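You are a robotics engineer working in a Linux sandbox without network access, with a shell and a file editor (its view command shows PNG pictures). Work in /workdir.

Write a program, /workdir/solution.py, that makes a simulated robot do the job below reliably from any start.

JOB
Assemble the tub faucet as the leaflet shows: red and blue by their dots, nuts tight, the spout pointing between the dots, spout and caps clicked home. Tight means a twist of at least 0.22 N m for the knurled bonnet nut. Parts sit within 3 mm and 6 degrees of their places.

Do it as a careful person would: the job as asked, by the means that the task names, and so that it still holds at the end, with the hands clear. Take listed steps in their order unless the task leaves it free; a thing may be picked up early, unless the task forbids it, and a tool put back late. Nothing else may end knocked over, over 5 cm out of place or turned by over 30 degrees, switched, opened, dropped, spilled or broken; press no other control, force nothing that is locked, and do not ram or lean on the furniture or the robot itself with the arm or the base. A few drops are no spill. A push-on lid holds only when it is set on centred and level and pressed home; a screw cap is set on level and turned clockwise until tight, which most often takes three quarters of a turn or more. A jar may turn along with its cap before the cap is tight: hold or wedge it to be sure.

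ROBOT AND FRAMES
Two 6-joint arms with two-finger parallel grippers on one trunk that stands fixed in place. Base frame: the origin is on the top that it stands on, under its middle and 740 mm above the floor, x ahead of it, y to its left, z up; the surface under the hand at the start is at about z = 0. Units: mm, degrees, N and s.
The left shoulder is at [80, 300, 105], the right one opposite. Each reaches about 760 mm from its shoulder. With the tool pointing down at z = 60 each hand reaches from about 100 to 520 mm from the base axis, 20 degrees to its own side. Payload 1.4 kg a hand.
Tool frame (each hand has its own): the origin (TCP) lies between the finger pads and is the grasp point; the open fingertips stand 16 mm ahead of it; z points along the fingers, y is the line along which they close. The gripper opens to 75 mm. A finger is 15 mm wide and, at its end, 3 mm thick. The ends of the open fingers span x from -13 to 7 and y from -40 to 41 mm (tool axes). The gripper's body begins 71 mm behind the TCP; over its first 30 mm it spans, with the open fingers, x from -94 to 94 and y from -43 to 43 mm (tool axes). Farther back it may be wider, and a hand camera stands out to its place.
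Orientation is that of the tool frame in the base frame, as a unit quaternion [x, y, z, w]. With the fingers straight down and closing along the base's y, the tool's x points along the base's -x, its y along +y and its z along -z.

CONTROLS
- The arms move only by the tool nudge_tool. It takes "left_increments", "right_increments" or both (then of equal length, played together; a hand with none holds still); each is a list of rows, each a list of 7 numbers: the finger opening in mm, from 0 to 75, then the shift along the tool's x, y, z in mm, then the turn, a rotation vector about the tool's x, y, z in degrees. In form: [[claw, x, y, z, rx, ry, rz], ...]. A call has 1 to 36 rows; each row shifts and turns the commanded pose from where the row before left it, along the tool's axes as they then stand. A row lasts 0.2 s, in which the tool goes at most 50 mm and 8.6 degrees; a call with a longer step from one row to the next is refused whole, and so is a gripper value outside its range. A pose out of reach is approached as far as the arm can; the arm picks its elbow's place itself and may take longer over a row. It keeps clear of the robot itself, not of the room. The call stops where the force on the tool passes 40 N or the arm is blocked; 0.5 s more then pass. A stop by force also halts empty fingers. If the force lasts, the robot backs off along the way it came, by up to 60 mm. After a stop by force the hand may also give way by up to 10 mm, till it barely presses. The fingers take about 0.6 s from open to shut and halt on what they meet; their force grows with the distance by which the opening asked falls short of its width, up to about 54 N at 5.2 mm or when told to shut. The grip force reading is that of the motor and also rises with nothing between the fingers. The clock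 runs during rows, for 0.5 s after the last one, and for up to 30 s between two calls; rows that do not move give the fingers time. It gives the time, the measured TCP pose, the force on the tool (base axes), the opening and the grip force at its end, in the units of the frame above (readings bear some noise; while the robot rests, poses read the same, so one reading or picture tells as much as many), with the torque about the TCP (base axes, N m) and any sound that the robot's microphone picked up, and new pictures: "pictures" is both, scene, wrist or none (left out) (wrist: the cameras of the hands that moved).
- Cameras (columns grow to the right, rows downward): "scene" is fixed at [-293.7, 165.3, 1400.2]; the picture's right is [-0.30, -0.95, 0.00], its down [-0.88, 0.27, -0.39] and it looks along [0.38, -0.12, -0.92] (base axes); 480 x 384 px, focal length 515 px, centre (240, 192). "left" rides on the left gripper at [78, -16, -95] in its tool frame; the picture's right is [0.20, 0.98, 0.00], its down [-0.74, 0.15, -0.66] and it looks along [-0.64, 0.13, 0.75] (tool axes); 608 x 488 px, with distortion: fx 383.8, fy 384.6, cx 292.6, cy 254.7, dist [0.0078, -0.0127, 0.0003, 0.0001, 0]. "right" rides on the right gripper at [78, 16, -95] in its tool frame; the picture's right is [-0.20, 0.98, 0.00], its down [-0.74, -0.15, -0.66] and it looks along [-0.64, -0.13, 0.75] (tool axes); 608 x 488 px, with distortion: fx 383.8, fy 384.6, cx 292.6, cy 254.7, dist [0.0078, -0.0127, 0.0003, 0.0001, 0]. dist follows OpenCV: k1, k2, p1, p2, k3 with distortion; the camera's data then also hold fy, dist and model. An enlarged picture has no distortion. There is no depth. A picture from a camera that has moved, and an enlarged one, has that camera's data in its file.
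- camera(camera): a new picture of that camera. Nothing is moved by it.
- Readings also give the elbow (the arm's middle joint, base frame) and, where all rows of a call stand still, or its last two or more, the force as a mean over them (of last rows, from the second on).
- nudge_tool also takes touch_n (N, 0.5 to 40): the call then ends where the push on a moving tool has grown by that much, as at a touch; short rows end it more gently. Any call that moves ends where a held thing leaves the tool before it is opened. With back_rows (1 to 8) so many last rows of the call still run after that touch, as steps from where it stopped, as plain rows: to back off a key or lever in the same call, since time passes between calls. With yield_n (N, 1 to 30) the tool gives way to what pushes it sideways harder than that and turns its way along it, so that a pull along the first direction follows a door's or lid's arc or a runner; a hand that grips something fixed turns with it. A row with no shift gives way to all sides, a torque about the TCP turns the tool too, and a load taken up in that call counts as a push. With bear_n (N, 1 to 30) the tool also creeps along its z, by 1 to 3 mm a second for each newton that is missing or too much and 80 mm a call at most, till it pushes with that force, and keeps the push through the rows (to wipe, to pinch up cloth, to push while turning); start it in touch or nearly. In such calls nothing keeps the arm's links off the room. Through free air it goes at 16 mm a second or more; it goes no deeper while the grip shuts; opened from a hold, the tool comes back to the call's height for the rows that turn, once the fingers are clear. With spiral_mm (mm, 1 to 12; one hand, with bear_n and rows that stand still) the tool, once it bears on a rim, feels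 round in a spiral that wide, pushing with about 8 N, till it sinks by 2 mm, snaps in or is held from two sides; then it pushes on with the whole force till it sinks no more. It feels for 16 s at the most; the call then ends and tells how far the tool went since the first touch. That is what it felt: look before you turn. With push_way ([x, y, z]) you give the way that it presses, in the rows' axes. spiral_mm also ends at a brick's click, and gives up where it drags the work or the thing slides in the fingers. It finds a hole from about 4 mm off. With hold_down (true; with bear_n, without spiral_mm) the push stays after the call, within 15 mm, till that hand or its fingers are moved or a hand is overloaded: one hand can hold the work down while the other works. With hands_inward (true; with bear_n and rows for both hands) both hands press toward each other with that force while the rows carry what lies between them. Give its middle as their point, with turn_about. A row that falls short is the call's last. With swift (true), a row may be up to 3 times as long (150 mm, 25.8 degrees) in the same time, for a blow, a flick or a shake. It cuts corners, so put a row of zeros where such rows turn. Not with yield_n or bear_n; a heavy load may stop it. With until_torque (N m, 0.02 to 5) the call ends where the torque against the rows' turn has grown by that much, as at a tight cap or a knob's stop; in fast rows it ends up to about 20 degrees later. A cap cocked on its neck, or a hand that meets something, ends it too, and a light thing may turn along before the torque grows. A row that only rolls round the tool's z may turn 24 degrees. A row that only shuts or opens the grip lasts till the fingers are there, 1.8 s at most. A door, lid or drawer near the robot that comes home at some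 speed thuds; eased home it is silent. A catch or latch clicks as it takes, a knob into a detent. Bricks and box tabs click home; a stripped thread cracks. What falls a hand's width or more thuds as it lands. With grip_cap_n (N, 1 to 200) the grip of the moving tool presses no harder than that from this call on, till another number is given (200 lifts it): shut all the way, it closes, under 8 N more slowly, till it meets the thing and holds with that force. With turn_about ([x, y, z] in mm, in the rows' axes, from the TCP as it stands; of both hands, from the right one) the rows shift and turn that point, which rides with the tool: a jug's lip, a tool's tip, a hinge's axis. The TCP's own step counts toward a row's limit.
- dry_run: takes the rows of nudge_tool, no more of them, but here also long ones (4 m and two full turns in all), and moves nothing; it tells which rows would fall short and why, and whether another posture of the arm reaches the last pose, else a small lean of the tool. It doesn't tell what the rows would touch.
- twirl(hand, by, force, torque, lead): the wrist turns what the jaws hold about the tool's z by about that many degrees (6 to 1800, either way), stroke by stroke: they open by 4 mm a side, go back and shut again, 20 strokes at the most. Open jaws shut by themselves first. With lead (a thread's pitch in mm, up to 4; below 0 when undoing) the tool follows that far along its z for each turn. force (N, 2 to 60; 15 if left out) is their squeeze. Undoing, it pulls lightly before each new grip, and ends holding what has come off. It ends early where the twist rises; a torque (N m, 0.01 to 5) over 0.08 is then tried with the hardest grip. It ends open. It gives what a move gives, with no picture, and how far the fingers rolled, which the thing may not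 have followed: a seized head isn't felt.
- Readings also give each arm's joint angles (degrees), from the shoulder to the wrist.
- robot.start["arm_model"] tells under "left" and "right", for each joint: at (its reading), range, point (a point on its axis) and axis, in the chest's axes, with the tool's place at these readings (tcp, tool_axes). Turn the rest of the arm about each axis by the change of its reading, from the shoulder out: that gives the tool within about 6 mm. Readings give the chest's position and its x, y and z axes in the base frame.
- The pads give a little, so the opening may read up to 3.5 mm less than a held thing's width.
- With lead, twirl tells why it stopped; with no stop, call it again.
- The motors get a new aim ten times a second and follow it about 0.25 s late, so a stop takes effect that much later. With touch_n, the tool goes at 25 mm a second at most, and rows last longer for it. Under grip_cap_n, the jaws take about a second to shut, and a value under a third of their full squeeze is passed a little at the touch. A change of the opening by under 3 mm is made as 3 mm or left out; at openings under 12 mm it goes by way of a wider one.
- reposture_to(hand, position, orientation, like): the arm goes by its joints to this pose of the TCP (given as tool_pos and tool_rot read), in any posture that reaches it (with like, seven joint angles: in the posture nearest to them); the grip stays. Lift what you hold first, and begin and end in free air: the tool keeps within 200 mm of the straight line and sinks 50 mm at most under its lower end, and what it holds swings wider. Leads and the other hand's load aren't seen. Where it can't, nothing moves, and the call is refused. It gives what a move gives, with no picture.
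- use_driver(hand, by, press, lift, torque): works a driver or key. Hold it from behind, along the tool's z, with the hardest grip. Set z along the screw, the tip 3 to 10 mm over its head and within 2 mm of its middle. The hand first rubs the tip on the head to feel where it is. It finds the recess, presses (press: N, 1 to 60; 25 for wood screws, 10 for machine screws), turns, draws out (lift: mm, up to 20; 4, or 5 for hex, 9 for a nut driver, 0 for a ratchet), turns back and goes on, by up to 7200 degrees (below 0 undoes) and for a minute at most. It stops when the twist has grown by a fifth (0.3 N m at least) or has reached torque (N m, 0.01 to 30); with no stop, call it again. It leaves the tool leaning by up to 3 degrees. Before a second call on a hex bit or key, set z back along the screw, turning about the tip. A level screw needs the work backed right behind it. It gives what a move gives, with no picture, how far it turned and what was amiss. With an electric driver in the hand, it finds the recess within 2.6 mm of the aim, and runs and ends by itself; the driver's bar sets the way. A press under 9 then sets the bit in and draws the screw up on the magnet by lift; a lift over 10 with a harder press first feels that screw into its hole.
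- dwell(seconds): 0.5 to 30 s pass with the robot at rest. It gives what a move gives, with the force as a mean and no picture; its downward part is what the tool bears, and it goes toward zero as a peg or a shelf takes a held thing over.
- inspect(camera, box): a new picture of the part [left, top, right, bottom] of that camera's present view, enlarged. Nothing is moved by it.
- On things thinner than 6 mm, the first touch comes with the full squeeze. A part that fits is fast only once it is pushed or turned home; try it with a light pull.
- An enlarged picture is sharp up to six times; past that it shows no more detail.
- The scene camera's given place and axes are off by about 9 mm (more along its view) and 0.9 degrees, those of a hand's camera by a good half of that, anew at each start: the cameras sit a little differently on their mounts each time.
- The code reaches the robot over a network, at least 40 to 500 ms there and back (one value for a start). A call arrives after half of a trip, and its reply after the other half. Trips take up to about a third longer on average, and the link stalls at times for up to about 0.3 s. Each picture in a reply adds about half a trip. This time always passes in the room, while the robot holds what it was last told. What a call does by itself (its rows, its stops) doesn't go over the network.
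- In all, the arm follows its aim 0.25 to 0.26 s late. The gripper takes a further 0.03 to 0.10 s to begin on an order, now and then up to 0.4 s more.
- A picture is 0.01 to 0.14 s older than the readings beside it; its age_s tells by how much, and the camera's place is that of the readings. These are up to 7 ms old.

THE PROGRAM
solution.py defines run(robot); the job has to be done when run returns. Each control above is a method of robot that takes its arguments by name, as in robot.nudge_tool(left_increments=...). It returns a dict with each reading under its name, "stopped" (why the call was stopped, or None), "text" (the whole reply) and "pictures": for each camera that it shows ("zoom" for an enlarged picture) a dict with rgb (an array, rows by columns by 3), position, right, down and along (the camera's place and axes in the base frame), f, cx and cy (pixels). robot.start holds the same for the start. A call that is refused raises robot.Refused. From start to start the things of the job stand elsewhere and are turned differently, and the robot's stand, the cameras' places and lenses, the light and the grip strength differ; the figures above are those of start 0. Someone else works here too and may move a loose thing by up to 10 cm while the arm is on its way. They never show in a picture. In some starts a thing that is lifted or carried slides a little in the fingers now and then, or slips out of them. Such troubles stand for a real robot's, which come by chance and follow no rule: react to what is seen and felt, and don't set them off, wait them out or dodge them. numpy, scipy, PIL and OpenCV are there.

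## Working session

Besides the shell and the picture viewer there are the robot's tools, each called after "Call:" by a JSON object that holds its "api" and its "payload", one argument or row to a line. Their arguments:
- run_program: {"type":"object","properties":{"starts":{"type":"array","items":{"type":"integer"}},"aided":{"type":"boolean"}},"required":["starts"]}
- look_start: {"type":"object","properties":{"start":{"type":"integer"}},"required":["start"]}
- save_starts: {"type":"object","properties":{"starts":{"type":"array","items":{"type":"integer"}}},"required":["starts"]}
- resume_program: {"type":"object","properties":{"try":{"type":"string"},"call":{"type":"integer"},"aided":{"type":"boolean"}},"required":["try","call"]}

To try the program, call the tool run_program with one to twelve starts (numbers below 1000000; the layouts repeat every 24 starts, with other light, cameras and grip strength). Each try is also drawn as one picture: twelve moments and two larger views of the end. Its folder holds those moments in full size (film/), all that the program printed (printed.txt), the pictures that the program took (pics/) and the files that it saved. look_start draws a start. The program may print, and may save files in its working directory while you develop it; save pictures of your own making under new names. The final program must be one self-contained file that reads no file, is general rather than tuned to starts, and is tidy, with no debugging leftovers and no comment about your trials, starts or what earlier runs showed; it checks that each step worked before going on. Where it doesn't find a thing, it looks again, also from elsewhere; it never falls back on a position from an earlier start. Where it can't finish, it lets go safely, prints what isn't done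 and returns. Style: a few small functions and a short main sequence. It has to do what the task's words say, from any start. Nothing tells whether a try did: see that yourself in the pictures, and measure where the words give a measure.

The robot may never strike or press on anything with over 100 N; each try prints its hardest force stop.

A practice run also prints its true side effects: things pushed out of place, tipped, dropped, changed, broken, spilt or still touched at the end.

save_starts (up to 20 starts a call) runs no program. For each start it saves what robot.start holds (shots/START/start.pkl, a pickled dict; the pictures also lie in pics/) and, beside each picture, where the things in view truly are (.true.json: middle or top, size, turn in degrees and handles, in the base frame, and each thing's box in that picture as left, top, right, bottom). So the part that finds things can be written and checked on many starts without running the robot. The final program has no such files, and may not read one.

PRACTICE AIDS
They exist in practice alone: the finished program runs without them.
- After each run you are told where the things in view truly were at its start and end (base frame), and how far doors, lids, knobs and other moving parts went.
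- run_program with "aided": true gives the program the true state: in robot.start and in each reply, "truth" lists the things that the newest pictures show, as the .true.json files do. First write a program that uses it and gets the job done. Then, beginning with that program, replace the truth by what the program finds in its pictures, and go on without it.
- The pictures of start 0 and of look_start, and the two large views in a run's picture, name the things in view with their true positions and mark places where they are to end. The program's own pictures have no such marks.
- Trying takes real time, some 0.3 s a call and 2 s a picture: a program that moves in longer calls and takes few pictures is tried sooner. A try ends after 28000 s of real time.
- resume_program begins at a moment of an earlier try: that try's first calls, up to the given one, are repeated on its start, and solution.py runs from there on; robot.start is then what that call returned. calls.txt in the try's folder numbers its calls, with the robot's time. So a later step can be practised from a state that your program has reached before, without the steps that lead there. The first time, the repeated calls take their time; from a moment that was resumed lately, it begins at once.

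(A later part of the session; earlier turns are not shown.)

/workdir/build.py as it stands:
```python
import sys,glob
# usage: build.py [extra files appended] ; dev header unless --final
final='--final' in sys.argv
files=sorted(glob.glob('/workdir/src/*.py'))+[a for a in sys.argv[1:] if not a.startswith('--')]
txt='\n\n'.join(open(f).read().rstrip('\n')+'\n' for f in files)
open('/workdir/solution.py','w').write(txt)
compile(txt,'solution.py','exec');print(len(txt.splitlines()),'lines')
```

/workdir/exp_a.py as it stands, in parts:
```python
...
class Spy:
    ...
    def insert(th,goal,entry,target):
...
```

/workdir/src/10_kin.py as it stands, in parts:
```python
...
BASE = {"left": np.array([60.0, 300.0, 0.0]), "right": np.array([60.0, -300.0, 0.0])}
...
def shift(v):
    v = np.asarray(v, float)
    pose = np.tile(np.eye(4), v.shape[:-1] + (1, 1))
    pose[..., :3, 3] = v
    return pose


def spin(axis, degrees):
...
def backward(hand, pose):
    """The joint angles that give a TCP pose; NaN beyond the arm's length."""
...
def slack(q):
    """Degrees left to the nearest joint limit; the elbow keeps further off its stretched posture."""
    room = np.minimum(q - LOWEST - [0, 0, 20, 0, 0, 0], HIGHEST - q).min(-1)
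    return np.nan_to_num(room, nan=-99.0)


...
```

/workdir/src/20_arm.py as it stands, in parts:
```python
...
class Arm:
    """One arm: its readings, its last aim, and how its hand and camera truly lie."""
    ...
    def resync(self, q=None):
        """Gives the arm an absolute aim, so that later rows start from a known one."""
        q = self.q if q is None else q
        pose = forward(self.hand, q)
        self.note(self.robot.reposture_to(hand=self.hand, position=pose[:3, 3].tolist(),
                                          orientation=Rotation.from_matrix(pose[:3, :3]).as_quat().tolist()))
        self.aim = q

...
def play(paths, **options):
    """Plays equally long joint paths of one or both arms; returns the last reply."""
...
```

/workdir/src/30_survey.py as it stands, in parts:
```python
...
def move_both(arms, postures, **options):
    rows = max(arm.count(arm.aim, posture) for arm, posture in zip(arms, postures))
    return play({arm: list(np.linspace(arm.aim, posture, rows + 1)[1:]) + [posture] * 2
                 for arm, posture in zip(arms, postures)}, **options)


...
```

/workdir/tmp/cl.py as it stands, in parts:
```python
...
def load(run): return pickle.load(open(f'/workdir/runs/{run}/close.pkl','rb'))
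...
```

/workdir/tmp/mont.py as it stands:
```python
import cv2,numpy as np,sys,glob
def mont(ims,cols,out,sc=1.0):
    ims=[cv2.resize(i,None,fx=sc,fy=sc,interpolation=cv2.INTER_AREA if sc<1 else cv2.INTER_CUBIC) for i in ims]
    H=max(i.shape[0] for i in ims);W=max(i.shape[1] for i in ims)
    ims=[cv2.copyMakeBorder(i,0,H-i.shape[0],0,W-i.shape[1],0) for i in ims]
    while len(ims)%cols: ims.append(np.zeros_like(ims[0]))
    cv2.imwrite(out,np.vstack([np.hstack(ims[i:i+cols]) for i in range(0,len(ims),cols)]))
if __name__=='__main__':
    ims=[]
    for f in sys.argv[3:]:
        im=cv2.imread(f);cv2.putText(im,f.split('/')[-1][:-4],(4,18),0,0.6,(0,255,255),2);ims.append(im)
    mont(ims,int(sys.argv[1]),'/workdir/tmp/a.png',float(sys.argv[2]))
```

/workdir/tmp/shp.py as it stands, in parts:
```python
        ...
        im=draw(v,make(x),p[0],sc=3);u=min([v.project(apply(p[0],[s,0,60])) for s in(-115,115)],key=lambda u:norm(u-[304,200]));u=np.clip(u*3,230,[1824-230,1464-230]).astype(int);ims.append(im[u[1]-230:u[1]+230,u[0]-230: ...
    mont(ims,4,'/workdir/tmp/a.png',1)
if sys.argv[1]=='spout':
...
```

Call:
{"api": "run_program", "payload": {
  "starts": [3,7,11],
  "aided": true
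}}

```text
start 3: the program ran to its end; ended at 90 s after 43 calls; force stops 0; side effects: none; picture: runs/011_start3/film.png
truly, at the start (base frame, mm): faucet deck plate middle [330.0, 0.0, 43.0], turned -90.0 degrees; valve cover middle [484.0, -262.0, 21.0], turned 39.0 degrees; crystal knob middle [187.0, -170.0, 18.0], turned 117.0 degrees; valve cartridge middle [546.0, 341.0, 41.0], turned 9.0 degrees; valve cover middle [377.0, -239.0, 21.0], turned -168.0 degrees; crystal knob middle [226.0, 37.0, 18.0], turned 52.0 degrees; spout flange middle [459.0, 18.0, 6.0], turned -121.0 degrees; index cap middle [381.0, -426.0, 7.0], turned -72.0 degrees; knurled bonnet nut middle [249.0, -338.0, 11.0], turned -70.0 degrees; index cap middle [343.0, -334.0, 7.0], turned 123.0 degrees; arched spout middle [372.0, 330.0, 80.0], turned -90.0 degrees; diverter button middle [58.0, 95.0, 9.0], turned 144.0 degrees; spout holder middle [373.0, 330.0, 44.0], turned -90.0 degrees; leaflet middle [627.0, 71.0, 133.0], turned -85.0 degrees
truly, at the end (base frame, mm): faucet deck plate middle [330.0, 0.0, 43.0], turned -90.0 degrees; valve cartridge middle [330.0, 116.0, 100.0], turned 41.0 degrees; valve cover middle [484.0, -262.0, 21.0], turned 39.0 degrees; crystal knob middle [187.0, -170.0, 18.0], turned 117.0 degrees; valve cover middle [377.0, -239.0, 21.0], turned -168.0 degrees; crystal knob middle [226.0, 37.0, 18.0], turned 52.0 degrees; spout flange middle [459.0, 18.0, 6.0], turned -121.0 degrees; knurled bonnet nut middle [157.0, -241.0, 11.0], turned 70.0 degrees; index cap middle [381.0, -426.0, 7.0], turned -72.0 degrees; knurled bonnet nut middle [249.0, -338.0, 11.0], turned -70.0 degrees; arched spout middle [372.0, 330.0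, 80.0], turned -90.0 degrees; diverter button middle [58.0, 95.0, 9.0], turned 144.0 degrees; spout holder middle [373.0, 330.0, 44.0], turned -90.0 degrees; leaflet middle [627.0, 71.0, 133.0], turned -85.0 degrees

start 7: the program ran to its end; ended at 92 s after 40 calls; force stops 0; side effects: none; picture: runs/011_start7/film.png
truly, at the start (base frame, mm): faucet deck plate middle [305.0, 210.0, 43.0], turned -89.0 degrees; valve cartridge middle [192.0, 208.0, 41.0], turned -2.0 degrees; valve cover middle [66.0, 143.0, 21.0], turned 3.0 degrees; crystal knob middle [432.0, 140.0, 18.0], turned 79.0 degrees; valve cartridge middle [410.0, 250.0, 41.0], turned -58.0 degrees; valve cover middle [468.0, -278.0, 21.0], turned -169.0 degrees; crystal knob middle [258.0, -159.0, 18.0], turned 126.0 degrees; knurled bonnet nut middle [165.0, 11.0, 11.0], turned 1.0 degrees; index cap middle [273.0, -92.0, 7.0], turned 164.0 degrees; knurled bonnet nut middle [392.0, -180.0, 11.0], turned -138.0 degrees; index cap middle [444.0, -30.0, 7.0], turned -111.0 degrees; arched spout middle [409.0, 526.0, 80.0], turned -99.0 degrees; diverter button middle [143.0, 95.0, 9.0], turned -1.0 degrees; spout holder middle [409.0, 526.0, 44.0], turned -99.0 degrees; leaflet middle [612.0, 132.0, 133.0], turned -93.0 degrees
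truly, at the end (base frame, mm): faucet deck plate middle [305.0, 210.0, 43.0], turned -89.0 degrees; valve cartridge middle [331.0, 328.0, 80.0], turned 90.0 degrees; valve cover middle [66.0, 143.0, 21.0], turned 3.0 degrees; crystal knob middle [432.0, 140.0, 18.0], turned 79.0 degrees; valve cartridge middle [410.0, 250.0, 41.0], turned -58.0 degrees; valve cover middle [468.0, -278.0, 21.0], turned -169.0 degrees; spout flange middle [624.0, -164.0, 6.0], turned -20.0 degrees; knurled bonnet nut middle [165.0, 11.0, 11.0], turned 1.0 degrees; index cap middle [273.0, -92.0, 7.0], turned 164.0 degrees; knurled bonnet nut middle [392.0, -180.0, 11.0], turned -138.0 degrees; index cap middle [444.0, -30.0, 7.0], turned -111.0 degrees; arched spout middle [409.0, 526.0, 80.0], turned -99.0 degrees; diverter button middle [143.0, 95.0, 9.0], turned -1.0 degrees; spout holder middle [409.0, 526.0, 44.0], turned -99.0 degrees; leaflet middle [612.0, 132.0, 133.0], turned -93.0 degrees

start 11: the program ran to its end; ended at 225 s after 123 calls; force stops 0; side effects: none; picture: runs/011_start11/film.png
truly, at the start (base frame, mm): faucet deck plate middle [283.0, 33.0, 43.0], turned 144.0 degrees; valve cartridge middle [499.0, 180.0, 41.0], turned -99.0 degrees; valve cover middle [189.0, -443.0, 21.0], turned -98.0 degrees; crystal knob middle [424.0, -497.0, 18.0], turned 73.0 degrees; valve cartridge middle [538.0, 473.0, 41.0], turned 33.0 degrees; valve cover middle [365.0, -234.0, 21.0], turned -170.0 degrees; crystal knob middle [139.0, -220.0, 18.0], turned 21.0 degrees; spout flange middle [253.0, -351.0, 6.0], turned -96.0 degrees; knurled bonnet nut middle [274.0, -224.0, 11.0], turned 93.0 degrees; index cap middle [269.0, -451.0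, 7.0], turned -61.0 degrees; knurled bonnet nut middle [430.0, -389.0, 11.0], turned 10.0 degrees; index cap middle [315.0, -296.0, 7.0], turned -154.0 degrees; arched spout middle [374.0, 328.0, 80.0], turned -83.0 degrees; spout holder middle [374.0, 328.0, 44.0], turned -83.0 degrees; leaflet middle [639.0, 29.0, 133.0], turned -88.0 degrees
truly, at the end (base frame, mm): faucet deck plate middle [283.0, 33.0, 43.0], turned 144.0 degrees; valve cartridge middle [376.0, -34.0, 91.0], turned -146.0 degrees; valve cover middle [189.0, -443.0, 21.0], turned -98.0 degrees; crystal knob middle [424.0, -497.0, 18.0], turned 73.0 degrees; valve cartridge middle [190.0, 104.0, 99.0], turned -36.0 degrees; valve cover middle [365.0, -234.0, 21.0], turned -170.0 degrees; crystal knob middle [139.0, -220.0, 18.0], turned 21.0 degrees; spout flange middle [253.0, -351.0, 6.0], turned -96.0 degrees; knurled bonnet nut middle [376.0, -34.0, 73.0], turned 152.0 degrees; index cap middle [269.0, -451.0, 7.0], turned -61.0 degrees; knurled bonnet nut middle [189.0, 102.0, 78.0], turned 96.0 degrees; index cap middle [315.0, -296.0, 7.0], turned -154.0 degrees; arched spout middle [374.0, 328.0, 80.0], turned -83.0 degrees; diverter button middle [149.0, 350.0, 9.0], turned 17.0 degrees; spout holder middle [374.0, 328.0, 44.0], turned -83.0 degrees
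```

```bash
cd /workdir && cut -c1-215 runs/011_start11/log.txt; tail -22 runs/011_start7/log.txt | cut -c1-250;  tail -12 runs/011_start3/log.txt | cut -c1-250
```

```text
SAVED found 15
red cartridge left lean 16.0  1.1867437962546923
  [17] hover left tcp [491.31 181.83 118.51] miss [-6.86  1.78  4.34] [ 0.31  0.63 -0.05] lead [-0.44  1.94 -2.19 -0.53 -0.48 -0.98] F [-4.8, 1.6, -2.3] [-0.01, 0.06, -0.04] w 32.3 0.1 
  refit 0.66 [ 2.21 -0.78 -0.26] (array([499., 180.,  41.]), 0, -99.0)
  [19] near left tcp [498.88 181.01  67.33] miss [-1.5   1.74  5.43] [ 0.02 -0.47 -0.06] lead [-0.28  1.71  0.3  -1.03 -0.99 -0.32] F [0.3, 0.4, 1.2] [0.01, 0.05, -0.01] w 32.3 0.1 
  [20] at left tcp [499.53 180.33  58.28] miss [-0.85  1.07  4.38] [ 0.17 -0.78 -0.06] lead [-0.25  1.88 -0.2  -0.32  0.15 -0.45] F [1.1, 0.8, 1.1] [0.03, 0.06, 0.0] w 32.3 0.0 
  [24] trim left tcp [496.63 180.99  46.22] miss [-3.75  1.72 -7.68] [-0.21  1.26  0.1 ] lead [-0.25 -1.09  0.15 -1.05  0.13 -0.48] F [3.8, -0.8, 0.8] [-0.01, 0.06, -0.01] w 32.3 0.2 
  [25] shut left tcp [497.82 180.39  45.69]  lead [-0.25 -1.06 -0.03 -0.54  0.04 -0.43] F [3.6, 0.4, 0.8] [-0.01, 0.06, 0.02] w 6.8 54.2 
  [26] lifted left tcp [496.85 182.2  101.52]  lead [-0.15  0.81 -2.25  1.8  -0.05 -0.11] F [-3.3, 0.3, -2.1] [0.0, -0.07, -0.02] w 6.8 53.9 
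  inhand 0.69 [ 0.04  0.26 -0.49 -0.1   0.67  0.07] centre [499.44 182.76  96.58] (array([496., 182.,  96.]), 1, -100.0)
  place cost 0.0008417195827655811
  [28] over left tcp [371.71 -31.58 126.86] miss [-1.94  0.75  3.37] [ 0.07 -0.39 -0.48] lead [ 0.02  1.62  0.01 -0.71 -0.06  0.42] F [0.2, 0.3, 1.1] [0.04, 0.04, 0.01] w 6.8 54.1 
  inhand 0.67 [ 0.18  0.   -0.08  0.05 -0.08  0.05] centre [374.16 -33.85 121.72] (array([372., -33., 120.]), 1, -145.0)
  target 0.26 [ 1.68 -0.17  0.01]
  [30] top left tcp [371.99 -32.38 116.05] miss [-3.48  0.27  1.59] [ 0.13 -0.11  0.26] lead [ 0.39  1.61 -0.33 -0.6  -0.54  0.89] F [-0.9, -0.8, 1.4] [0.02, 0.09, 0.05] w 6.8 53.7 
  [34] trim left tcp [375.39 -33.13 110.46] miss [-0.07 -0.48 -4.  ] [-0.    0.19  0.2 ] lead [-0.24 -0.69 -1.74  1.76 -0.44  0.77] F [-0.1, 1.1, -2.1] [-0.02, -0.05, 0.0] w 6.8 53.8 
  [35] z17 part 58.1 left tcp [375.2  -33.49 103.6 ] miss [-0.26 -0.85 -4.86] [0.22 0.25 0.1 ] lead [ 0.32 -0.84  0.26 -0.4   0.82 -0.97] F [3.6, -4.2, 3.6] [0.07, 0.0, -0.06] w 6.8 53.5 
  [36] z12 part 56.3 left tcp [375.34 -33.09 101.77] miss [-0.12 -0.44 -1.69] [0.06 0.01 0.05] lead [-0.27 -0.61  0.58 -0.69 -1.08  0.86] F [1.7, -2.4, 2.2] [0.01, 0.02, -0.02] w 6.8 53.6 
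  [37] z11 part 56.1 left tcp [375.83 -32.98 101.6 ] miss [ 0.37 -0.33 -0.86] [ 0.3   0.03 -0.11] lead [ 0.21 -0.46 -0.85  1.12  0.21 -0.91] F [1.4, -1.3, -0.2] [0.01, -0.05, 0.01] w 6.8 54.2 
  [38] z6 part 51.2 left tcp [375.64 -32.87  96.71] miss [ 0.17 -0.22 -0.75] [ 0.11 -0.03 -0.08] lead [-0.33 -0.64  0.83 -0.89 -1.15 -0.06] F [2.8, -3.0, 4.3] [0.02, 0.05, -0.01] w 6.8 54.3 
  [39] z3 part 51.4 left tcp [375.54 -32.68  96.84] miss [ 0.08 -0.03  2.38] [ 0.08 -0.36 -0.08] lead [ 0.26 -0.25  0.85 -0.97 -1.14  0.94] F [1.6, -2.9, 5.4] [0.03, 0.06, 0.06] w 6.8 54.0 
  [40] z0 part 51.5 left tcp [374.54 -33.26  96.89] miss [-0.93 -0.61  5.43] [ 0.05 -0.59  0.1 ] lead [-0.09  1.28  1.02 -1.2  -1.08  0.38] F [3.1, -2.2, 9.0] [0.05, 0.1, -0.04] w 6.8 54.2 
  truth (array([376., -34.,  91.]), 1, -146.0) goal [376.04 -34.6   46.  ]
  truth after (array([376., -34.,  91.]), 1, -146.0)
SAVED red 44
blue cartridge left lean 24.0  1.4426826061153724
  [47] hover left tcp [534.72 471.65 118.72] miss [-1.19 -0.54  4.77] [-0.07 -0.68  0.14] lead [ 0.04  1.36 -1.57  0.81  0.09 -0.07] F [-4.7, -2.3, -2.1] [0.01, -0.01, 0.0] w 32.0 0.1 
  refit 0.58 [ 2.94 -0.66  0.73] (array([538., 473.,  41.]), 0, 33.0)
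  [49] near left tcp [537.24 471.81  57.36] miss [-1.6   0.27 -5.32] [-0.22  0.65 -0.13] lead [-0.12  0.25  0.56 -0.96  0.37 -0.71] F [2.4, 0.9, 1.1] [0.01, 0.03, -0.05] w 32.0 0.1 
  [50] at left tcp [538.48 471.17  52.79] miss [-0.37 -0.36 -1.89] [ 0.19  0.41 -0.19] lead [-0.2  -0.99  1.3  -1.43  0.8   1.04] F [3.6, 2.2, 1.3] [-0.03, 0.02, 0.06] w 32.0 0.1 
  [54] trim left tcp [538.08 470.27  53.86] miss [-0.76 -1.27 -0.82] [0.14 0.25 0.06] lead [-0.25 -1.93 -1.37  1.23  0.91  0.9 ] F [-0.4, 0.0, -1.3] [0.06, -0.06, 0.01] w 32.0 0.0 
  [55] shut left tcp [538.02 469.09  53.68]  lead [-0.19 -1.98 -1.29  1.06  0.8   0.82] F [-0.5, -0.5, 0.0] [0.01, -0.04, 0.01] w 6.8 54.1 
  [56] lifted left tcp [536.04 465.75 118.7 ]  lead [ 0.09  2.5  -3.39  2.11 -0.18 -0.16] F [-5.5, -1.6, -2.9] [-0.02, -0.08, -0.02] w 6.8 53.9 
  inhand 0.66 [ 0.83  0.18 -0.56  0.02  0.34  0.02] centre [538.12 467.42 106.41] (array([537., 471., 103.]), 0, 33.0)
  place cost 0.002367543891981503
  [58] over left tcp [186.81 102.72 128.58] miss [-1.11  0.06 -2.19] [0.14 0.85 0.23] lead [-0.23 -1.22  1.06 -1.4  -0.27 -0.43] F [2.2, -0.8, 0.5] [0.07, 0.03, 0.0] w 6.8 54.1 
  inhand 0.66 [-0.17  0.11 -0.05  0.24  0.63 -0.06] centre [189.01 100.85 115.92] (array([187., 102., 114.]), 1, -36.0)
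  target 0.28 [ 0.24 -1.3   0.07]
  [60] top left tcp [188.   102.05 119.19] miss [ 0.01  0.68 -2.47] [-0.33  0.72 -0.09] lead [-0.25 -1.2   0.96 -1.25 -0.75 -0.72] F [1.2, -0.9, -0.2] [0.05, 0.03, -0.03] w 6.8 54.0 
  [62] trim left tcp [187.01 101.65 120.92] miss [-0.98  0.28 -0.73] [0.12 0.3  0.03] lead [ 0.34 -1.25 -1.01 -1.34  0.9   0.94] F [-0.7, -0.6, -2.4] [0.04, 0.04, 0.04] w 6.8 54.1 
  [63] z17 part 65.7 left tcp [188.52 101.42 118.32] miss [0.53 0.05 2.67] [-0.29  0.03  0.03] lead [ 0.23 -0.67  1.66 -1.72 -0.71  0.31] F [-0.9, -0.7, 3.1] [0.03, 0.05, -0.03] w 6.8 54.5 
  truth (array([189., 100., 104.]), 1, -36.0) goal [189.96 100.6   46.  ]
  truth after (array([189., 100., 104.]), 1, -36.0)
SAVED blue 67
nut right lean 16.0  0.8009272942046223
  [70] hover right tcp [ 273.82 -227.07   71.9 ] miss [ 0.07 -3.2   0.66] [0.25 0.1  0.13] lead [ 0.99  0.7   1.06 -1.37  1.05  1.43] F [0.3, -1.1, 0.8] [0.0, 0.1, 0.07] w 63.9 0.1 
  refit 0.54 [ 0.09  0.51 -1.03] (array([ 274., -224.,   11.]), 0, 93.0)
  [72] near right tcp [ 271.57 -225.02   27.19] miss [-2.27 -1.66 -1.03] [0.32 0.33 0.11] lead [ 0.51  0.72  0.65 -1.3   0.32  0.92] F [0.1, -0.6, 1.4] [-0.02, 0.1, 0.03] w 63.9 0.1 
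  [73] at right tcp [ 271.27 -223.75   19.21] miss [-2.57 -0.39 -1.  ] [ 0.23  0.29 -0.14] lead [ 0.22  0.72  0.65 -1.27  0.52  0.17] F [-0.3, -0.4, 1.3] [-0.03, 0.04, 0.02] w 63.9 0.1 
  [77] trim right tcp [ 274.88 -221.88   21.15] miss [1.04 1.48 0.93] [-0.25 -0.08 -0.11] lead [ 0.17 -0.65 -1.05  1.26 -0.95  0.18] F [-0.5, -0.8, -1.2] [0.01, 0.0, 0.01] w 63.9 0.0 
  [78] shut right tcp [ 274.25 -221.61   21.19]  lead [ 0.12 -0.65 -1.04  1.12 -0.89  0.19] F [-0.6, -0.2, -0.7] [-0.02, -0.08, 0.02] w 38.8 54.1 
  [79] lifted right tcp [ 272.46 -223.81   67.18]  lead [ 0.06 -0.83 -1.69  1.4  -0.15 -0.47] F [-0.5, 0.8, -2.1] [0.0, -0.03, -0.02] w 38.8 53.7 
  inhand 0.62 [ 0.55  1.05  0.2  -0.29 -0.45  0.11] centre [ 272.93 -223.34   55.43] (array([ 273., -222.,   57.]), 1, 93.0)
  place cost 6.971615181745186e-05
  [81] over right tcp [374.88 -39.18 168.22] miss [-1.61 -3.58  1.2 ] [-0.05 -0.13  0.87] lead [ 0.23  1.76 -2.49  0.45  0.11 -0.43] F [-4.4, -2.1, -2.8] [-0.02, -0.02, 0.0] w 38.8 54.0 
  inhand 0.59 [ 0.09  0.01 -0.1  -0.04  0.16  0.07] centre [374.77 -38.15 157.25] (array([375., -40., 159.]), 1, 155.0)
  target 0.35 [-0.8   1.28  0.2 ]
  [83] top right tcp [375.41 -37.9  156.66] miss [-0.37 -3.65 -1.29] [0.31 0.4  0.2 ] lead [ 0.54  0.95  0.19 -1.04  0.8  -0.86] F [0.4, -0.5, 1.7] [-0.01, 0.1, -0.04] w 38.8 54.0 
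  [87] trim right tcp [375.   -36.97 151.39] miss [-0.79 -2.72 -6.56] [0.41 1.17 0.12] lead [-0.24  1.34  0.08  1.15  0.71  0.85] F [-1.1, -0.2, 0.3] [0.01, 0.0, 0.0] w 38.8 54.0 
  [88] z73 part 121.1 right tcp [374.84 -34.77 143.61] miss [-0.94 -0.52 -8.34] [-0.15  1.21  0.15] lead [ 0.35 -1.26  0.14 -0.78 -0.78 -0.64] F [2.3, 2.1, 0.3] [-0.03, 0.03, -0.05] w 38.8 53.9 
  [89] z67 part 114.2 right tcp [375.9  -35.94 136.7 ] miss [ 0.12 -1.69 -9.25] [0.34 1.46 0.16] lead [ 0.38 -1.61  0.47 -1.06  0.8  -0.99] F [2.2, 2.6, 1.3] [0.0, 0.1, 0.02] w 38.8 54.5 
  [90] z12 part 64.5 right tcp [374.27 -37.03  87.02] miss [-1.51 -2.78 -3.46] [0.11 1.25 0.03] lead [ 0.28 -1.21  1.17 -1.94 -0.65  0.11] F [2.5, 1.9, 3.0] [-0.06, 0.01, -0.03] w 38.8 53.7 
  [91] z6 part 63.8 right tcp [374.19 -37.19  86.3 ] miss [-1.6  -2.94  1.82] [0.13 0.38 0.08] lead [ 0.42 -0.25  0.86 -1.73  0.06  0.95] F [1.8, 1.1, 4.3] [-0.02, 0.0, 0.04] w 38.8 54.0 
  [92] z3 part 63.8 right tcp [374.18 -36.86  86.28] miss [-1.6  -2.61  4.79] [0.09 0.33 0.03] lead [ 0.4   1.02  1.47 -2.33 -0.83  0.61] F [1.0, 0.3, 6.0] [0.02, 0.0, -0.01] w 38.8 54.0 
  truth (array([374., -36.,  77.]), 0, 156.0) goal [376.04 -34.6   56.  ]
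  truth after (array([376., -34.,  73.]), 0, 152.0)
SAVED nutred 96
nut right lean 32.0  2.5607856187328535
  [98] hover right tcp [ 426.06 -388.     64.21] miss [-1.47  0.38 -6.63] [ 0.33  1.4  -0.17] lead [-0.46 -1.76  1.2  -1.56 -0.19 -0.51] F [2.6, -0.1, 0.4] [-0.01, 0.06, -0.01] w 63.6 0.1 
  refit 0.58 [-1.19  0.78 -0.75] (array([ 430., -389.,   11.]), 0, 10.0)
  [100] near right tcp [ 423.67 -385.43   27.19] miss [-2.67  2.18 -0.91] [-0.37  0.18 -0.24] lead [-0.35  1.02  0.32 -1.02 -0.72  0.24] F [0.5, 0.7, 0.5] [0.02, 0.06, 0.0] w 63.6 0.1 
  [101] at right tcp [ 425.02 -387.82   20.13] miss [-1.32 -0.21  0.04] [ 0.39 -0.06  0.17] lead [-0.38  0.89  0.62 -0.95  0.59  0.66] F [-0.6, 0.6, 1.4] [0.01, 0.05, 0.03] w 63.6 0.1 
  [105] trim right tcp [ 427.21 -387.24   20.99] miss [0.86 0.36 0.9 ] [-0.01 -0.09 -0.09] lead [-0.39  0.95 -1.49  1.44  0.99 -0.89] F [-2.3, 1.5, -0.7] [0.01, -0.07, -0.02] w 63.6 0.1 
  [106] shut right tcp [ 426.53 -388.48   20.86]  lead [-0.3   0.95 -1.5   1.35  0.75 -0.81] F [-2.4, 0.8, -0.1] [0.02, -0.07, 0.0] w 38.4 54.5 
  [107] lifted right tcp [ 423.36 -388.35   60.96]  lead [ 0.18 -1.73 -1.53  1.25  0.28  0.28] F [-0.6, -0.4, -2.7] [-0.01, -0.05, 0.02] w 38.4 54.2 
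  inhand 0.75 [ 0.33  1.11 -0.33 -0.02 -0.14 -0.02] centre [ 424.62 -387.37   49.96] (array([ 426., -387.,   51.]), 2, 10.0)
  place cost 0.0005664526685665121
  [110] over right tcp [190.28  95.24 181.82] miss [-0.17 -3.41  1.65] [ 0.36 -0.2   0.01] lead [ 0.28  1.51 -1.8   1.23  0.66  0.88] F [-0.6, -2.1, -2.3] [0.05, -0.02, 0.01] w 38.4 53.8 
  inhand 0.72 [ 0.07  0.01 -0.03  0.    0.06 -0.02] centre [189.32  96.81 170.56] (array([191.,  95., 175.]), 1, 96.0)
  target 0.17 [-1.51  0.61  0.04]
  [112] top right tcp [186.62  94.98 168.2 ] miss [-2.35 -4.35 -2.98] [-0.16  0.84  0.11] lead [ 0.25  1.    0.1  -1.44 -0.9   0.75] F [1.0, 0.1, 0.6] [-0.1, -0.06, 0.03] w 38.4 54.0 
  [116] trim right tcp [188.34  97.57 169.92] miss [-0.63 -1.75 -1.26] [-0.12  0.51 -0.1 ] lead [ 0.32 -0.64 -1.73  0.9   1.17 -0.76] F [0.9, -0.9, -1.8] [0.08, -0.02, -0.03] w 38.4 54.6 
  [117] z88 part 137.0 right tcp [187.46  94.89 158.56] miss [-1.51 -4.44 -6.62] [0.09 1.49 0.14] lead [ 0.13 -0.8   0.21 -1.63  0.91  0.74] F [1.8, 1.6, 0.8] [-0.03, -0.04, 0.04] w 38.4 54.1 
  [118] z82 part 130.3 right tcp [186.14  94.73 151.88] miss [-2.83 -4.6  -7.31] [-0.09  1.77  0.13] lead [-0.26 -0.94  0.32 -1.88 -1.02 -1.13] F [1.0, 1.6, 0.0] [-0.01, 0.02, -0.08] w 38.4 53.8 
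  [119] z12 part 71.4 right tcp [189.33 100.64  92.88] miss [0.36 1.31 3.36] [-0.24 -0.85  0.16] lead [ 0.14  1.12  0.79 -0.54  0.62 -0.12] F [-0.4, 0.7, 0.8] [-0.04, 0.03, -0.01] w 38.4 54.2 
  truth (array([190., 103.,  87.]), 2, 96.0) goal [189.96 100.6   56.  ]
  truth after (array([189., 102.,  78.]), 8, 96.0)
SAVED nutblue 123
cpu 9.824728856
blue cartridge left lean 0.0  0.1249047738233297
Traceback (most recent call last):
  File "solution.py", line 1011, in run
    insert(th,plate.pose@shift((*at,46)),RIM,(valve((0,0)),plate.pose@shift((*at,0)),0));save(col)
    ~~~~~~^^^^^^^^^^^^^^^^^^^^^^^^^^^^^^^^^^^^^^^^^^^^^^^^^^^^^^^^^^^^^^^^^^^^^^^^^^^^^^
  File "solution.py", line 994, in insert
    rise=entry-goal[2,3]+12;a=fetch(th,goal,rise);T=over(a,goal,rise);seat=T@th.hold
                              ~~~~~^^^^^^^^^^^^^^
  File "solution.py", line 990, in fetch
    a,g,spot,c=plan(arms,th,goal,rise,blocks(th));log(th.name,a.hand,'lean',np.degrees(np.arccos(-g[2,2])).round(),'relay' if spot is not None else '',c);take(th,a,g)
                                                                                                                                                          ~~~~^^^^^^^^
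  File "solution.py", line 976, in take
    travel(a,a.joints_for(up@th.pose@g),blocks());state(a,'hover',up@th.pose@g)
    ~~~~~~^^^^^^^^^^^^^^^^^^^^^^^^^^^^^^^^^^^^^^^
  File "solution.py", line 923, in travel
    for end in route(arm, goal, balls, blocks + arm_blocks(arm.other)):
               ~~~~~^^^^^^^^^^^^^^^^^^^^^^^^^^^^^^^^^^^^^^^^^^^^^^^^^^
  File "solution.py", line 789, in route
    raise Trouble(f"the {arm.hand} arm finds no free way")
<run_path>.Trouble: the left arm finds no free way

cpu 7.263771691
                                                                                                                                                          ~~~~^^^^^^^^
  File "solution.py", line 976, in take
    travel(a,a.joints_for(up@th.pose@g),blocks());state(a,'hover',up@th.pose@g)
    ~~~~~~^^^^^^^^^^^^^^^^^^^^^^^^^^^^^^^^^^^^^^^
  File "solution.py", line 923, in travel
    for end in route(arm, goal, balls, blocks + arm_blocks(arm.other)):
               ~~~~~^^^^^^^^^^^^^^^^^^^^^^^^^^^^^^^^^^^^^^^^^^^^^^^^^^
  File "solution.py", line 789, in route
    raise Trouble(f"the {arm.hand} arm finds no free way")
<run_path>.Trouble: the left arm finds no free way

cpu 7.625304392
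```

```bash
cd /workdir
cat > exp_id.py <<'E'
import pickle
def run(robot):
    arms=[Arm(robot,h) for h in BASE];data=[]
    move_both(arms,[a.q+[0,-15,0,-4,0,0] for a in arms])
    for a in arms: a.resync(a.aim);a.opening=30.
    def call(tag,offs,base):
        paths={a:[b+o for o in offs] for a,b in zip(arms,base)};before=[(a.aim,a.q) for a in arms]
        r=play(paths);data.append((tag,[(b[0],b[1],np.array(paths[a]),a.q,r[a.hand+'_wrist_force'],r[a.hand+'_wrist_torque']) for a,b in zip(arms,before)],r['time']))
    S=np.array([1,1,-1,1,1,1.])
    for pn,(r,p) in enumerate(((250,15),(400,28),(540,40))):
        base=[]
        for a,j1 in zip(arms,(50,-40)):
            base.append(backward(a.hand,shift(BASE[a.hand])@spin(2,j1)@shift((r,0,225))@spin(1,180-p)));assert slack(base[-1])>8,base
        move_both(arms,base)
        for s in(1,-1):
            for k in range(22): call((pn,'stair',s,k),[S*s*(k*.18-(0 if s>0 else 3.0))],base)
        move_both(arms,base)
        for D in(3.5,5.5):
            for n in(1,2,3,5,8,14):
                for s in(1,-1):
                    cur=arms[0].aim-base[0];end=S*s*D/2
                    if n==1 and D>4: continue
                    call((pn,'ramp',D,n,s),list(np.linspace(cur,end,n+1)[1:]),base)
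        for A in(1.5,2,2.5,3,3.5):
            for s in(1,1,-1,-1):
                b=[a.q for a in arms];call((pn,'centre'),[np.zeros(6)],b);call((pn,'pulse',A,s),[S*s*A,np.zeros(6)],b)
        for k in range(6):
            call((pn,'off'),[S*(-1)**k*2.],base)
            am=np.linspace(2.6,0.6,10);call((pn,'dither',k),[np.zeros(6)]+[S*x*(-1)**i*[.4,.75,.75,.7,.7,.7] for i,x in enumerate(am)]+[np.zeros(6)],base)
        pickle.dump(data,open('id.pkl','wb'))
E
python3 build.py exp_id.py; python3 - <<'E'
exec(open('/workdir/tmp/base_dev.py').read())
for r,p in((250,15),(400,28),(540,40)): print(backward('left',shift(BASE['left'])@spin(2,50)@shift((r,0,225))@spin(1,180-p)))
E
```

```text
960 lines
[50.   -4.59 84.91 84.68  0.    0.  ]
[50.   16.33 64.2  71.47 -0.    0.  ]
[50. nan nan nan  0. -0.]
```

```bash
cd /workdir && python3 - <<'E'
exec(open('/workdir/tmp/base_dev.py').read())
for r,p in((250,25),(400,30),(540,46),(560,50)): print(backward('left',shift(BASE['left'])@spin(2,50)@shift((r,0,225))@spin(1,180-p)))
E
sed -i 's/((250,15),(400,28),(540,40))/((250,25),(400,30),(560,50))/; s/zip(arms,(50,-40))/zip(arms,(55,-45))/' exp_id.py; python3 build.py exp_id.py
```

```text
[ 50.   -13.86  94.24  74.61   0.     0.  ]
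[50.   14.   67.89 68.11 -0.   -0.  ]
[50.   33.41 47.44 53.15  0.    0.  ]
[50.   34.24 48.64 47.12  0.   -0.  ]
960 lines
```

Call:
{"api": "run_program", "payload": {
  "starts": [0,15,17]
}}

```text
start 0: the program ran to its end; ended at 471 s after 363 calls; force stops 0; side effects: none; picture: runs/012_start0/film.png
truly, at the start (base frame, mm): faucet deck plate middle [257.0, 2.0, 43.0], turned 2.0 degrees; valve cartridge middle [159.0, 250.0, 41.0], turned -99.0 degrees; valve cover middle [493.0, -266.0, 21.0], turned -47.0 degrees; crystal knob middle [188.0, 118.0, 18.0], turned -105.0 degrees; valve cartridge middle [109.0, 396.0, 41.0], turned -115.0 degrees; valve cover middle [182.0, -271.0, 21.0], turned -51.0 degrees; crystal knob middle [148.0, -399.0, 18.0], turned 170.0 degrees; spout flange middle [319.0, -392.0, 6.0], turned 33.0 degrees; knurled bonnet nut middle [254.0, -97.0, 11.0], turned -15.0 degrees; index cap middle [302.0, -273.0, 7.0], turned -76.0 degrees; knurled bonnet nut middle [414.0, -236.0, 11.0], turned -105.0 degrees; index cap middle [342.0, -148.0, 7.0], turned -90.0 degrees; arched spout middle [410.0, 451.0, 80.0], turned -96.0 degrees; diverter button middle [241.0, 425.0, 9.0], turned -63.0 degrees; spout holder middle [410.0, 451.0, 44.0], turned -96.0 degrees; leaflet middle [619.0, 69.0, 133.0], turned -98.0 degrees
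truly, at the end (base frame, mm): faucet deck plate middle [257.0, 2.0, 43.0], turned 2.0 degrees; valve cartridge middle [159.0, 250.0, 41.0], turned -99.0 degrees; valve cover middle [493.0, -266.0, 21.0], turned -47.0 degrees; crystal knob middle [188.0, 118.0, 18.0], turned -105.0 degrees; valve cartridge middle [109.0, 396.0, 41.0], turned -115.0 degrees; valve cover middle [182.0, -271.0, 21.0], turned -51.0 degrees; spout flange middle [319.0, -392.0, 6.0], turned 33.0 degrees; knurled bonnet nut middle [254.0, -97.0, 11.0], turned -15.0 degrees; index cap middle [302.0, -273.0, 7.0], turned -76.0 degrees; knurled bonnet nut middle [414.0, -236.0, 11.0], turned -105.0 degrees; index cap middle [342.0, -148.0, 7.0], turned -90.0 degrees; arched spout middle [410.0, 451.0, 80.0], turned -96.0 degrees; spout holder middle [410.0, 451.0, 44.0], turned -96.0 degrees

start 15: the program crashed; ended at 395 s after 352 calls; force stops 0; side effects: none; picture: runs/012_start15/film.png
truly, at the start (base frame, mm): faucet deck plate middle [314.0, 29.0, 43.0], turned 153.0 degrees; valve cartridge middle [461.0, 192.0, 41.0], turned -6.0 degrees; valve cover middle [517.0, -343.0, 21.0], turned 0.0 degrees; crystal knob middle [254.0, -354.0, 18.0], turned -9.0 degrees; valve cartridge middle [221.0, 199.0, 41.0], turned -155.0 degrees; valve cover middle [214.0, -518.0, 21.0], turned 23.0 degrees; crystal knob middle [431.0, -184.0, 18.0], turned 151.0 degrees; spout flange middle [324.0, -180.0, 6.0], turned -101.0 degrees; knurled bonnet nut middle [232.0, -215.0, 11.0], turned -84.0 degrees; index cap middle [266.0, -414.0, 7.0], turned -123.0 degrees; knurled bonnet nut middle [385.0, -327.0, 11.0], turned 50.0 degrees; index cap middle [259.0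, -155.0, 7.0], turned -15.0 degrees; arched spout middle [291.0, 356.0, 80.0], turned -99.0 degrees; diverter button middle [365.0, 222.0, 9.0], turned -115.0 degrees; spout holder middle [291.0, 356.0, 44.0], turned -99.0 degrees; leaflet middle [640.0, -15.0, 133.0], turned -88.0 degrees
truly, at the end (base frame, mm): faucet deck plate middle [314.0, 29.0, 43.0], turned 153.0 degrees; valve cartridge middle [461.0, 192.0, 41.0], turned -6.0 degrees; valve cover middle [517.0, -343.0, 21.0], turned 0.0 degrees; crystal knob middle [254.0, -354.0, 18.0], turned -9.0 degrees; valve cartridge middle [221.0, 199.0, 41.0], turned -155.0 degrees; valve cover middle [214.0, -518.0, 21.0], turned 23.0 degrees; crystal knob middle [431.0, -184.0, 18.0], turned 151.0 degrees; spout flange middle [324.0, -180.0, 6.0], turned -101.0 degrees; knurled bonnet nut middle [232.0, -215.0, 11.0], turned -84.0 degrees; index cap middle [266.0, -414.0, 7.0], turned -123.0 degrees; knurled bonnet nut middle [385.0, -327.0, 11.0], turned 50.0 degrees; index cap middle [259.0, -155.0, 7.0], turned -15.0 degrees; arched spout middle [291.0, 356.0, 80.0], turned -99.0 degrees; diverter button middle [365.0, 222.0, 9.0], turned -115.0 degrees; dinner candle middle [410.0, 1165.0, 40.0], turned -90.0 degrees
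Traceback (most recent call last):
  File "solution.py", line 958, in run
    call((pn,'off'),[S*(-1)**k*2.],base)
    ~~~~^^^^^^^^^^^^^^^^^^^^^^^^^^^^^^^^
  File "solution.py", line 938, in call
    r=play(paths);data.append((tag,[(b[0],b[1],np.array(paths[a]),a.q,r[a.hand+'_wrist_force'],r[a.hand+'_wrist_torque']) for a,b in zip(arms,before)],r['time']))
  File "solution.py", line 226, in play
    reply = next(iter(paths)).robot.nudge_tool(**rows, **(options if first + PER_CALL >= length else {}))
Refused: row 1 steps farther than a row can; nothing moved

start 17: the program crashed; ended at 442 s after 352 calls; force stops 0; side effects: none; picture: runs/012_start17/film.png
truly, at the start (base frame, mm): faucet deck plate middle [250.0, -68.0, 43.0], turned 172.0 degrees; valve cartridge middle [208.0, 399.0, 41.0], turned -29.0 degrees; valve cover middle [477.0, -220.0, 21.0], turned -168.0 degrees; crystal knob middle [302.0, 69.0, 18.0], turned -127.0 degrees; valve cartridge middle [153.0, 152.0, 41.0], turned 84.0 degrees; valve cover middle [439.0, -329.0, 21.0], turned -174.0 degrees; crystal knob middle [258.0, -354.0, 18.0], turned 140.0 degrees; spout flange middle [413.0, -474.0, 6.0], turned -115.0 degrees; knurled bonnet nut middle [279.0, -223.0, 11.0], turned -117.0 degrees; index cap middle [175.0, -366.0, 7.0], turned 34.0 degrees; knurled bonnet nut middle [334.0, -444.0, 11.0], turned -108.0 degrees; index cap middle [348.0, -279.0, 7.0], turned -37.0 degrees; arched spout middle [360.0, 247.0, 80.0], turned -91.0 degrees; diverter button middle [142.0, 66.0, 9.0], turned -67.0 degrees; spout holder middle [360.0, 251.0, 44.0], turned -96.0 degrees; leaflet middle [645.0, 69.0, 133.0], turned -92.0 degrees
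truly, at the end (base frame, mm): faucet deck plate middle [250.0, -68.0, 43.0], turned 172.0 degrees; valve cartridge middle [208.0, 399.0, 41.0], turned -29.0 degrees; valve cover middle [477.0, -220.0, 21.0], turned -168.0 degrees; crystal knob middle [302.0, 69.0, 18.0], turned -127.0 degrees; valve cartridge middle [153.0, 152.0, 41.0], turned 84.0 degrees; crystal knob middle [258.0, -354.0, 18.0], turned 140.0 degrees; spout flange middle [413.0, -474.0, 6.0], turned -115.0 degrees; knurled bonnet nut middle [279.0, -223.0, 11.0], turned -117.0 degrees; index cap middle [175.0, -366.0, 7.0], turned 34.0 degrees; knurled bonnet nut middle [334.0, -444.0, 11.0], turned -108.0 degrees; arched spout middle [360.0, 247.0, 80.0], turned -91.0 degrees; diverter button middle [142.0, 66.0, 9.0], turned -67.0 degrees
Traceback (most recent call last):
  File "solution.py", line 958, in run
    call((pn,'off'),[S*(-1)**k*2.],base)
    ~~~~^^^^^^^^^^^^^^^^^^^^^^^^^^^^^^^^
  File "solution.py", line 938, in call
    r=play(paths);data.append((tag,[(b[0],b[1],np.array(paths[a]),a.q,r[a.hand+'_wrist_force'],r[a.hand+'_wrist_torque']) for a,b in zip(arms,before)],r['time']))
  File "solution.py", line 226, in play
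    reply = next(iter(paths)).robot.nudge_tool(**rows, **(options if first + PER_CALL >= length else {}))
Refused: row 1 steps farther than a row can; nothing moved
```

```bash
cd /workdir && cat > tmp/id1.py <<'E'
import pickle,numpy as np,cv2
np.set_printoptions(precision=2,suppress=True,linewidth=200)
import matplotlib;matplotlib.use('Agg');import matplotlib.pyplot as plt
fig,ax=plt.subplots(3,6,figsize=(19,9))
for s in(0,15,17):
    D=pickle.load(open(f'runs/012_start{s}/id.pkl','rb'))
    for pn in range(3):
        for a in range(2):
            L=[d[1][a] for d in D if d[0][:2]==(pn,'stair')]
            if not L: continue
            aim=np.array([l[2][-1] for l in L]);q=np.array([l[3] for l in L])
            for j in range(6): ax[pn,j].plot(aim[:,j]-aim[0,j],q[:,j]-aim[0,j],'.-',ms=3,lw=.6);ax[pn,j].grid(True);ax[pn,j].plot([-3,3],[-3,3],'k',lw=.4)
plt.tight_layout();plt.savefig('tmp/a.png',dpi=90)
E
python3 tmp/id1.py
```

```text
Traceback (most recent call last):
  File "/workdir/tmp/id1.py", line 3, in <module>
    import matplotlib;matplotlib.use('Agg');import matplotlib.pyplot as plt
    ^^^^^^^^^^^^^^^^^
ModuleNotFoundError: No module named 'matplotlib'
```

View /workdir/tmp/a.png

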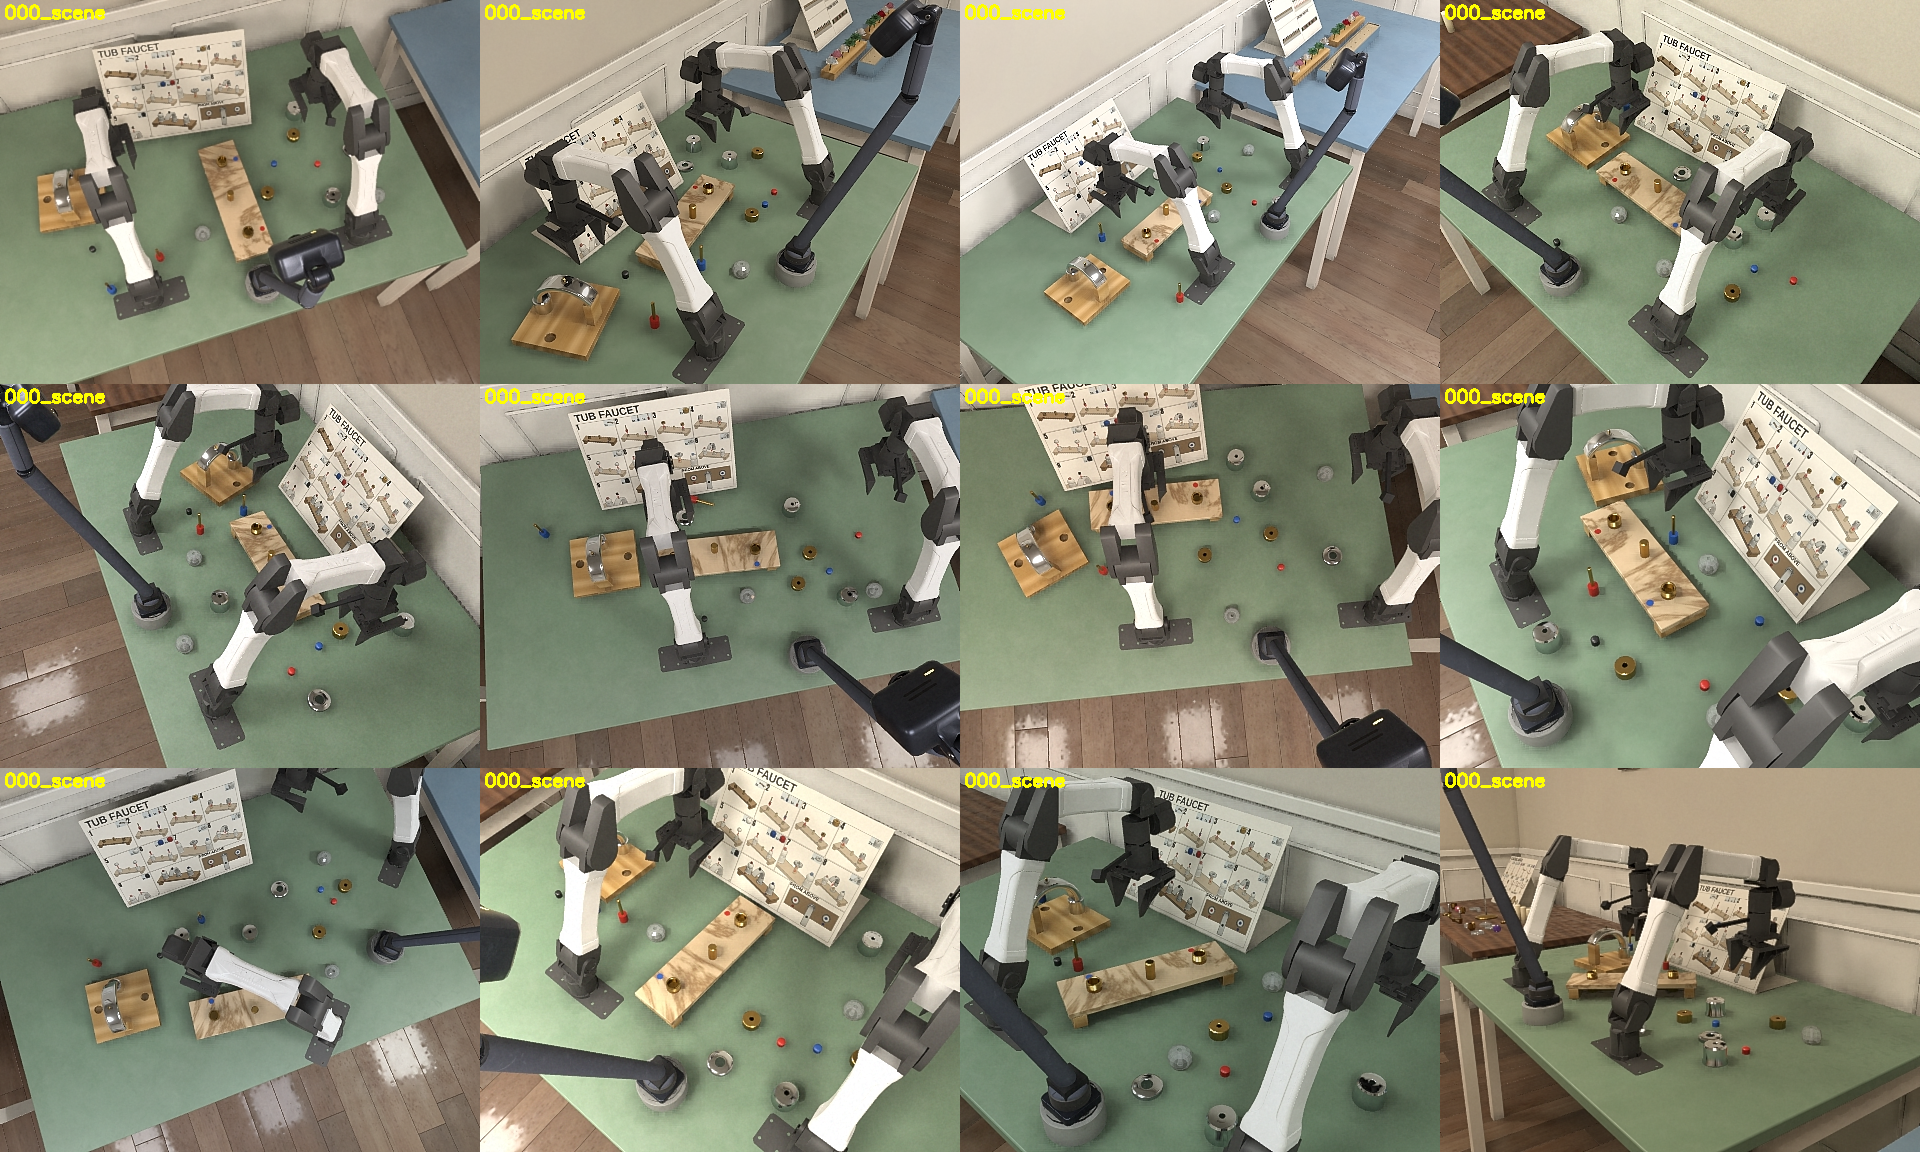

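```bash
cd /workdir && cat > tmp/plot.py <<'E'
import cv2,numpy as np
COL=[(200,0,0),(0,150,0),(0,0,220),(200,120,0),(150,0,150),(0,140,200),(90,90,90)]
def panel(lines,xr,yr,title='',size=260):
    im=np.full((size,size,3),255,np.uint8)
    P=lambda x,y:(int((x-xr[0])/(xr[1]-xr[0])*size),int(size-(y-yr[0])/(yr[1]-yr[0])*size))
    for x in range(int(xr[0]),int(xr[1])+1): cv2.line(im,P(x,yr[0]),P(x,yr[1]),(225,)*3 if x else (120,)*3)
    for y in range(int(yr[0]),int(yr[1])+1): cv2.line(im,P(xr[0],y),P(xr[1],y),(225,)*3 if y else (120,)*3)
    for k,(x,y) in enumerate(lines): cv2.polylines(im,[np.array([P(a,b) for a,b in zip(x,y)])],False,COL[k%7],1,cv2.LINE_AA)
    cv2.putText(im,title,(4,14),0,.5,(0,0,0),1);cv2.rectangle(im,(0,0),(size-1,size-1),(0,0,0));return im
E
cat > tmp/id1.py <<'E'
import pickle,sys;sys.path.insert(0,'tmp')
from plot import *;from mont import mont
ims=[]
DD=[pickle.load(open(f'runs/012_start{s}/id.pkl','rb')) for s in(0,15,17)]
for pn in range(3):
  for j in range(6):
    lines=[]
    for D in DD:
        for a in range(2):
            L=[d[1][a] for d in D if d[0][:2]==(pn,'stair')]
            if not L: continue
            aim=np.array([l[2][-1] for l in L]);q=np.array([l[3] for l in L]);sg=-1 if j==2 else 1
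            lines.append((sg*(aim[:,j]-aim[0,j]),aim[:,j]-q[:,j]))
    ims.append(panel(lines,(-1,4),(-3.2,3.2),f'p{pn} J{j+1} lead vs aim'))
mont(ims,6,'tmp/b.png')
E
python3 tmp/id1.py
```

```text
(no output)
```

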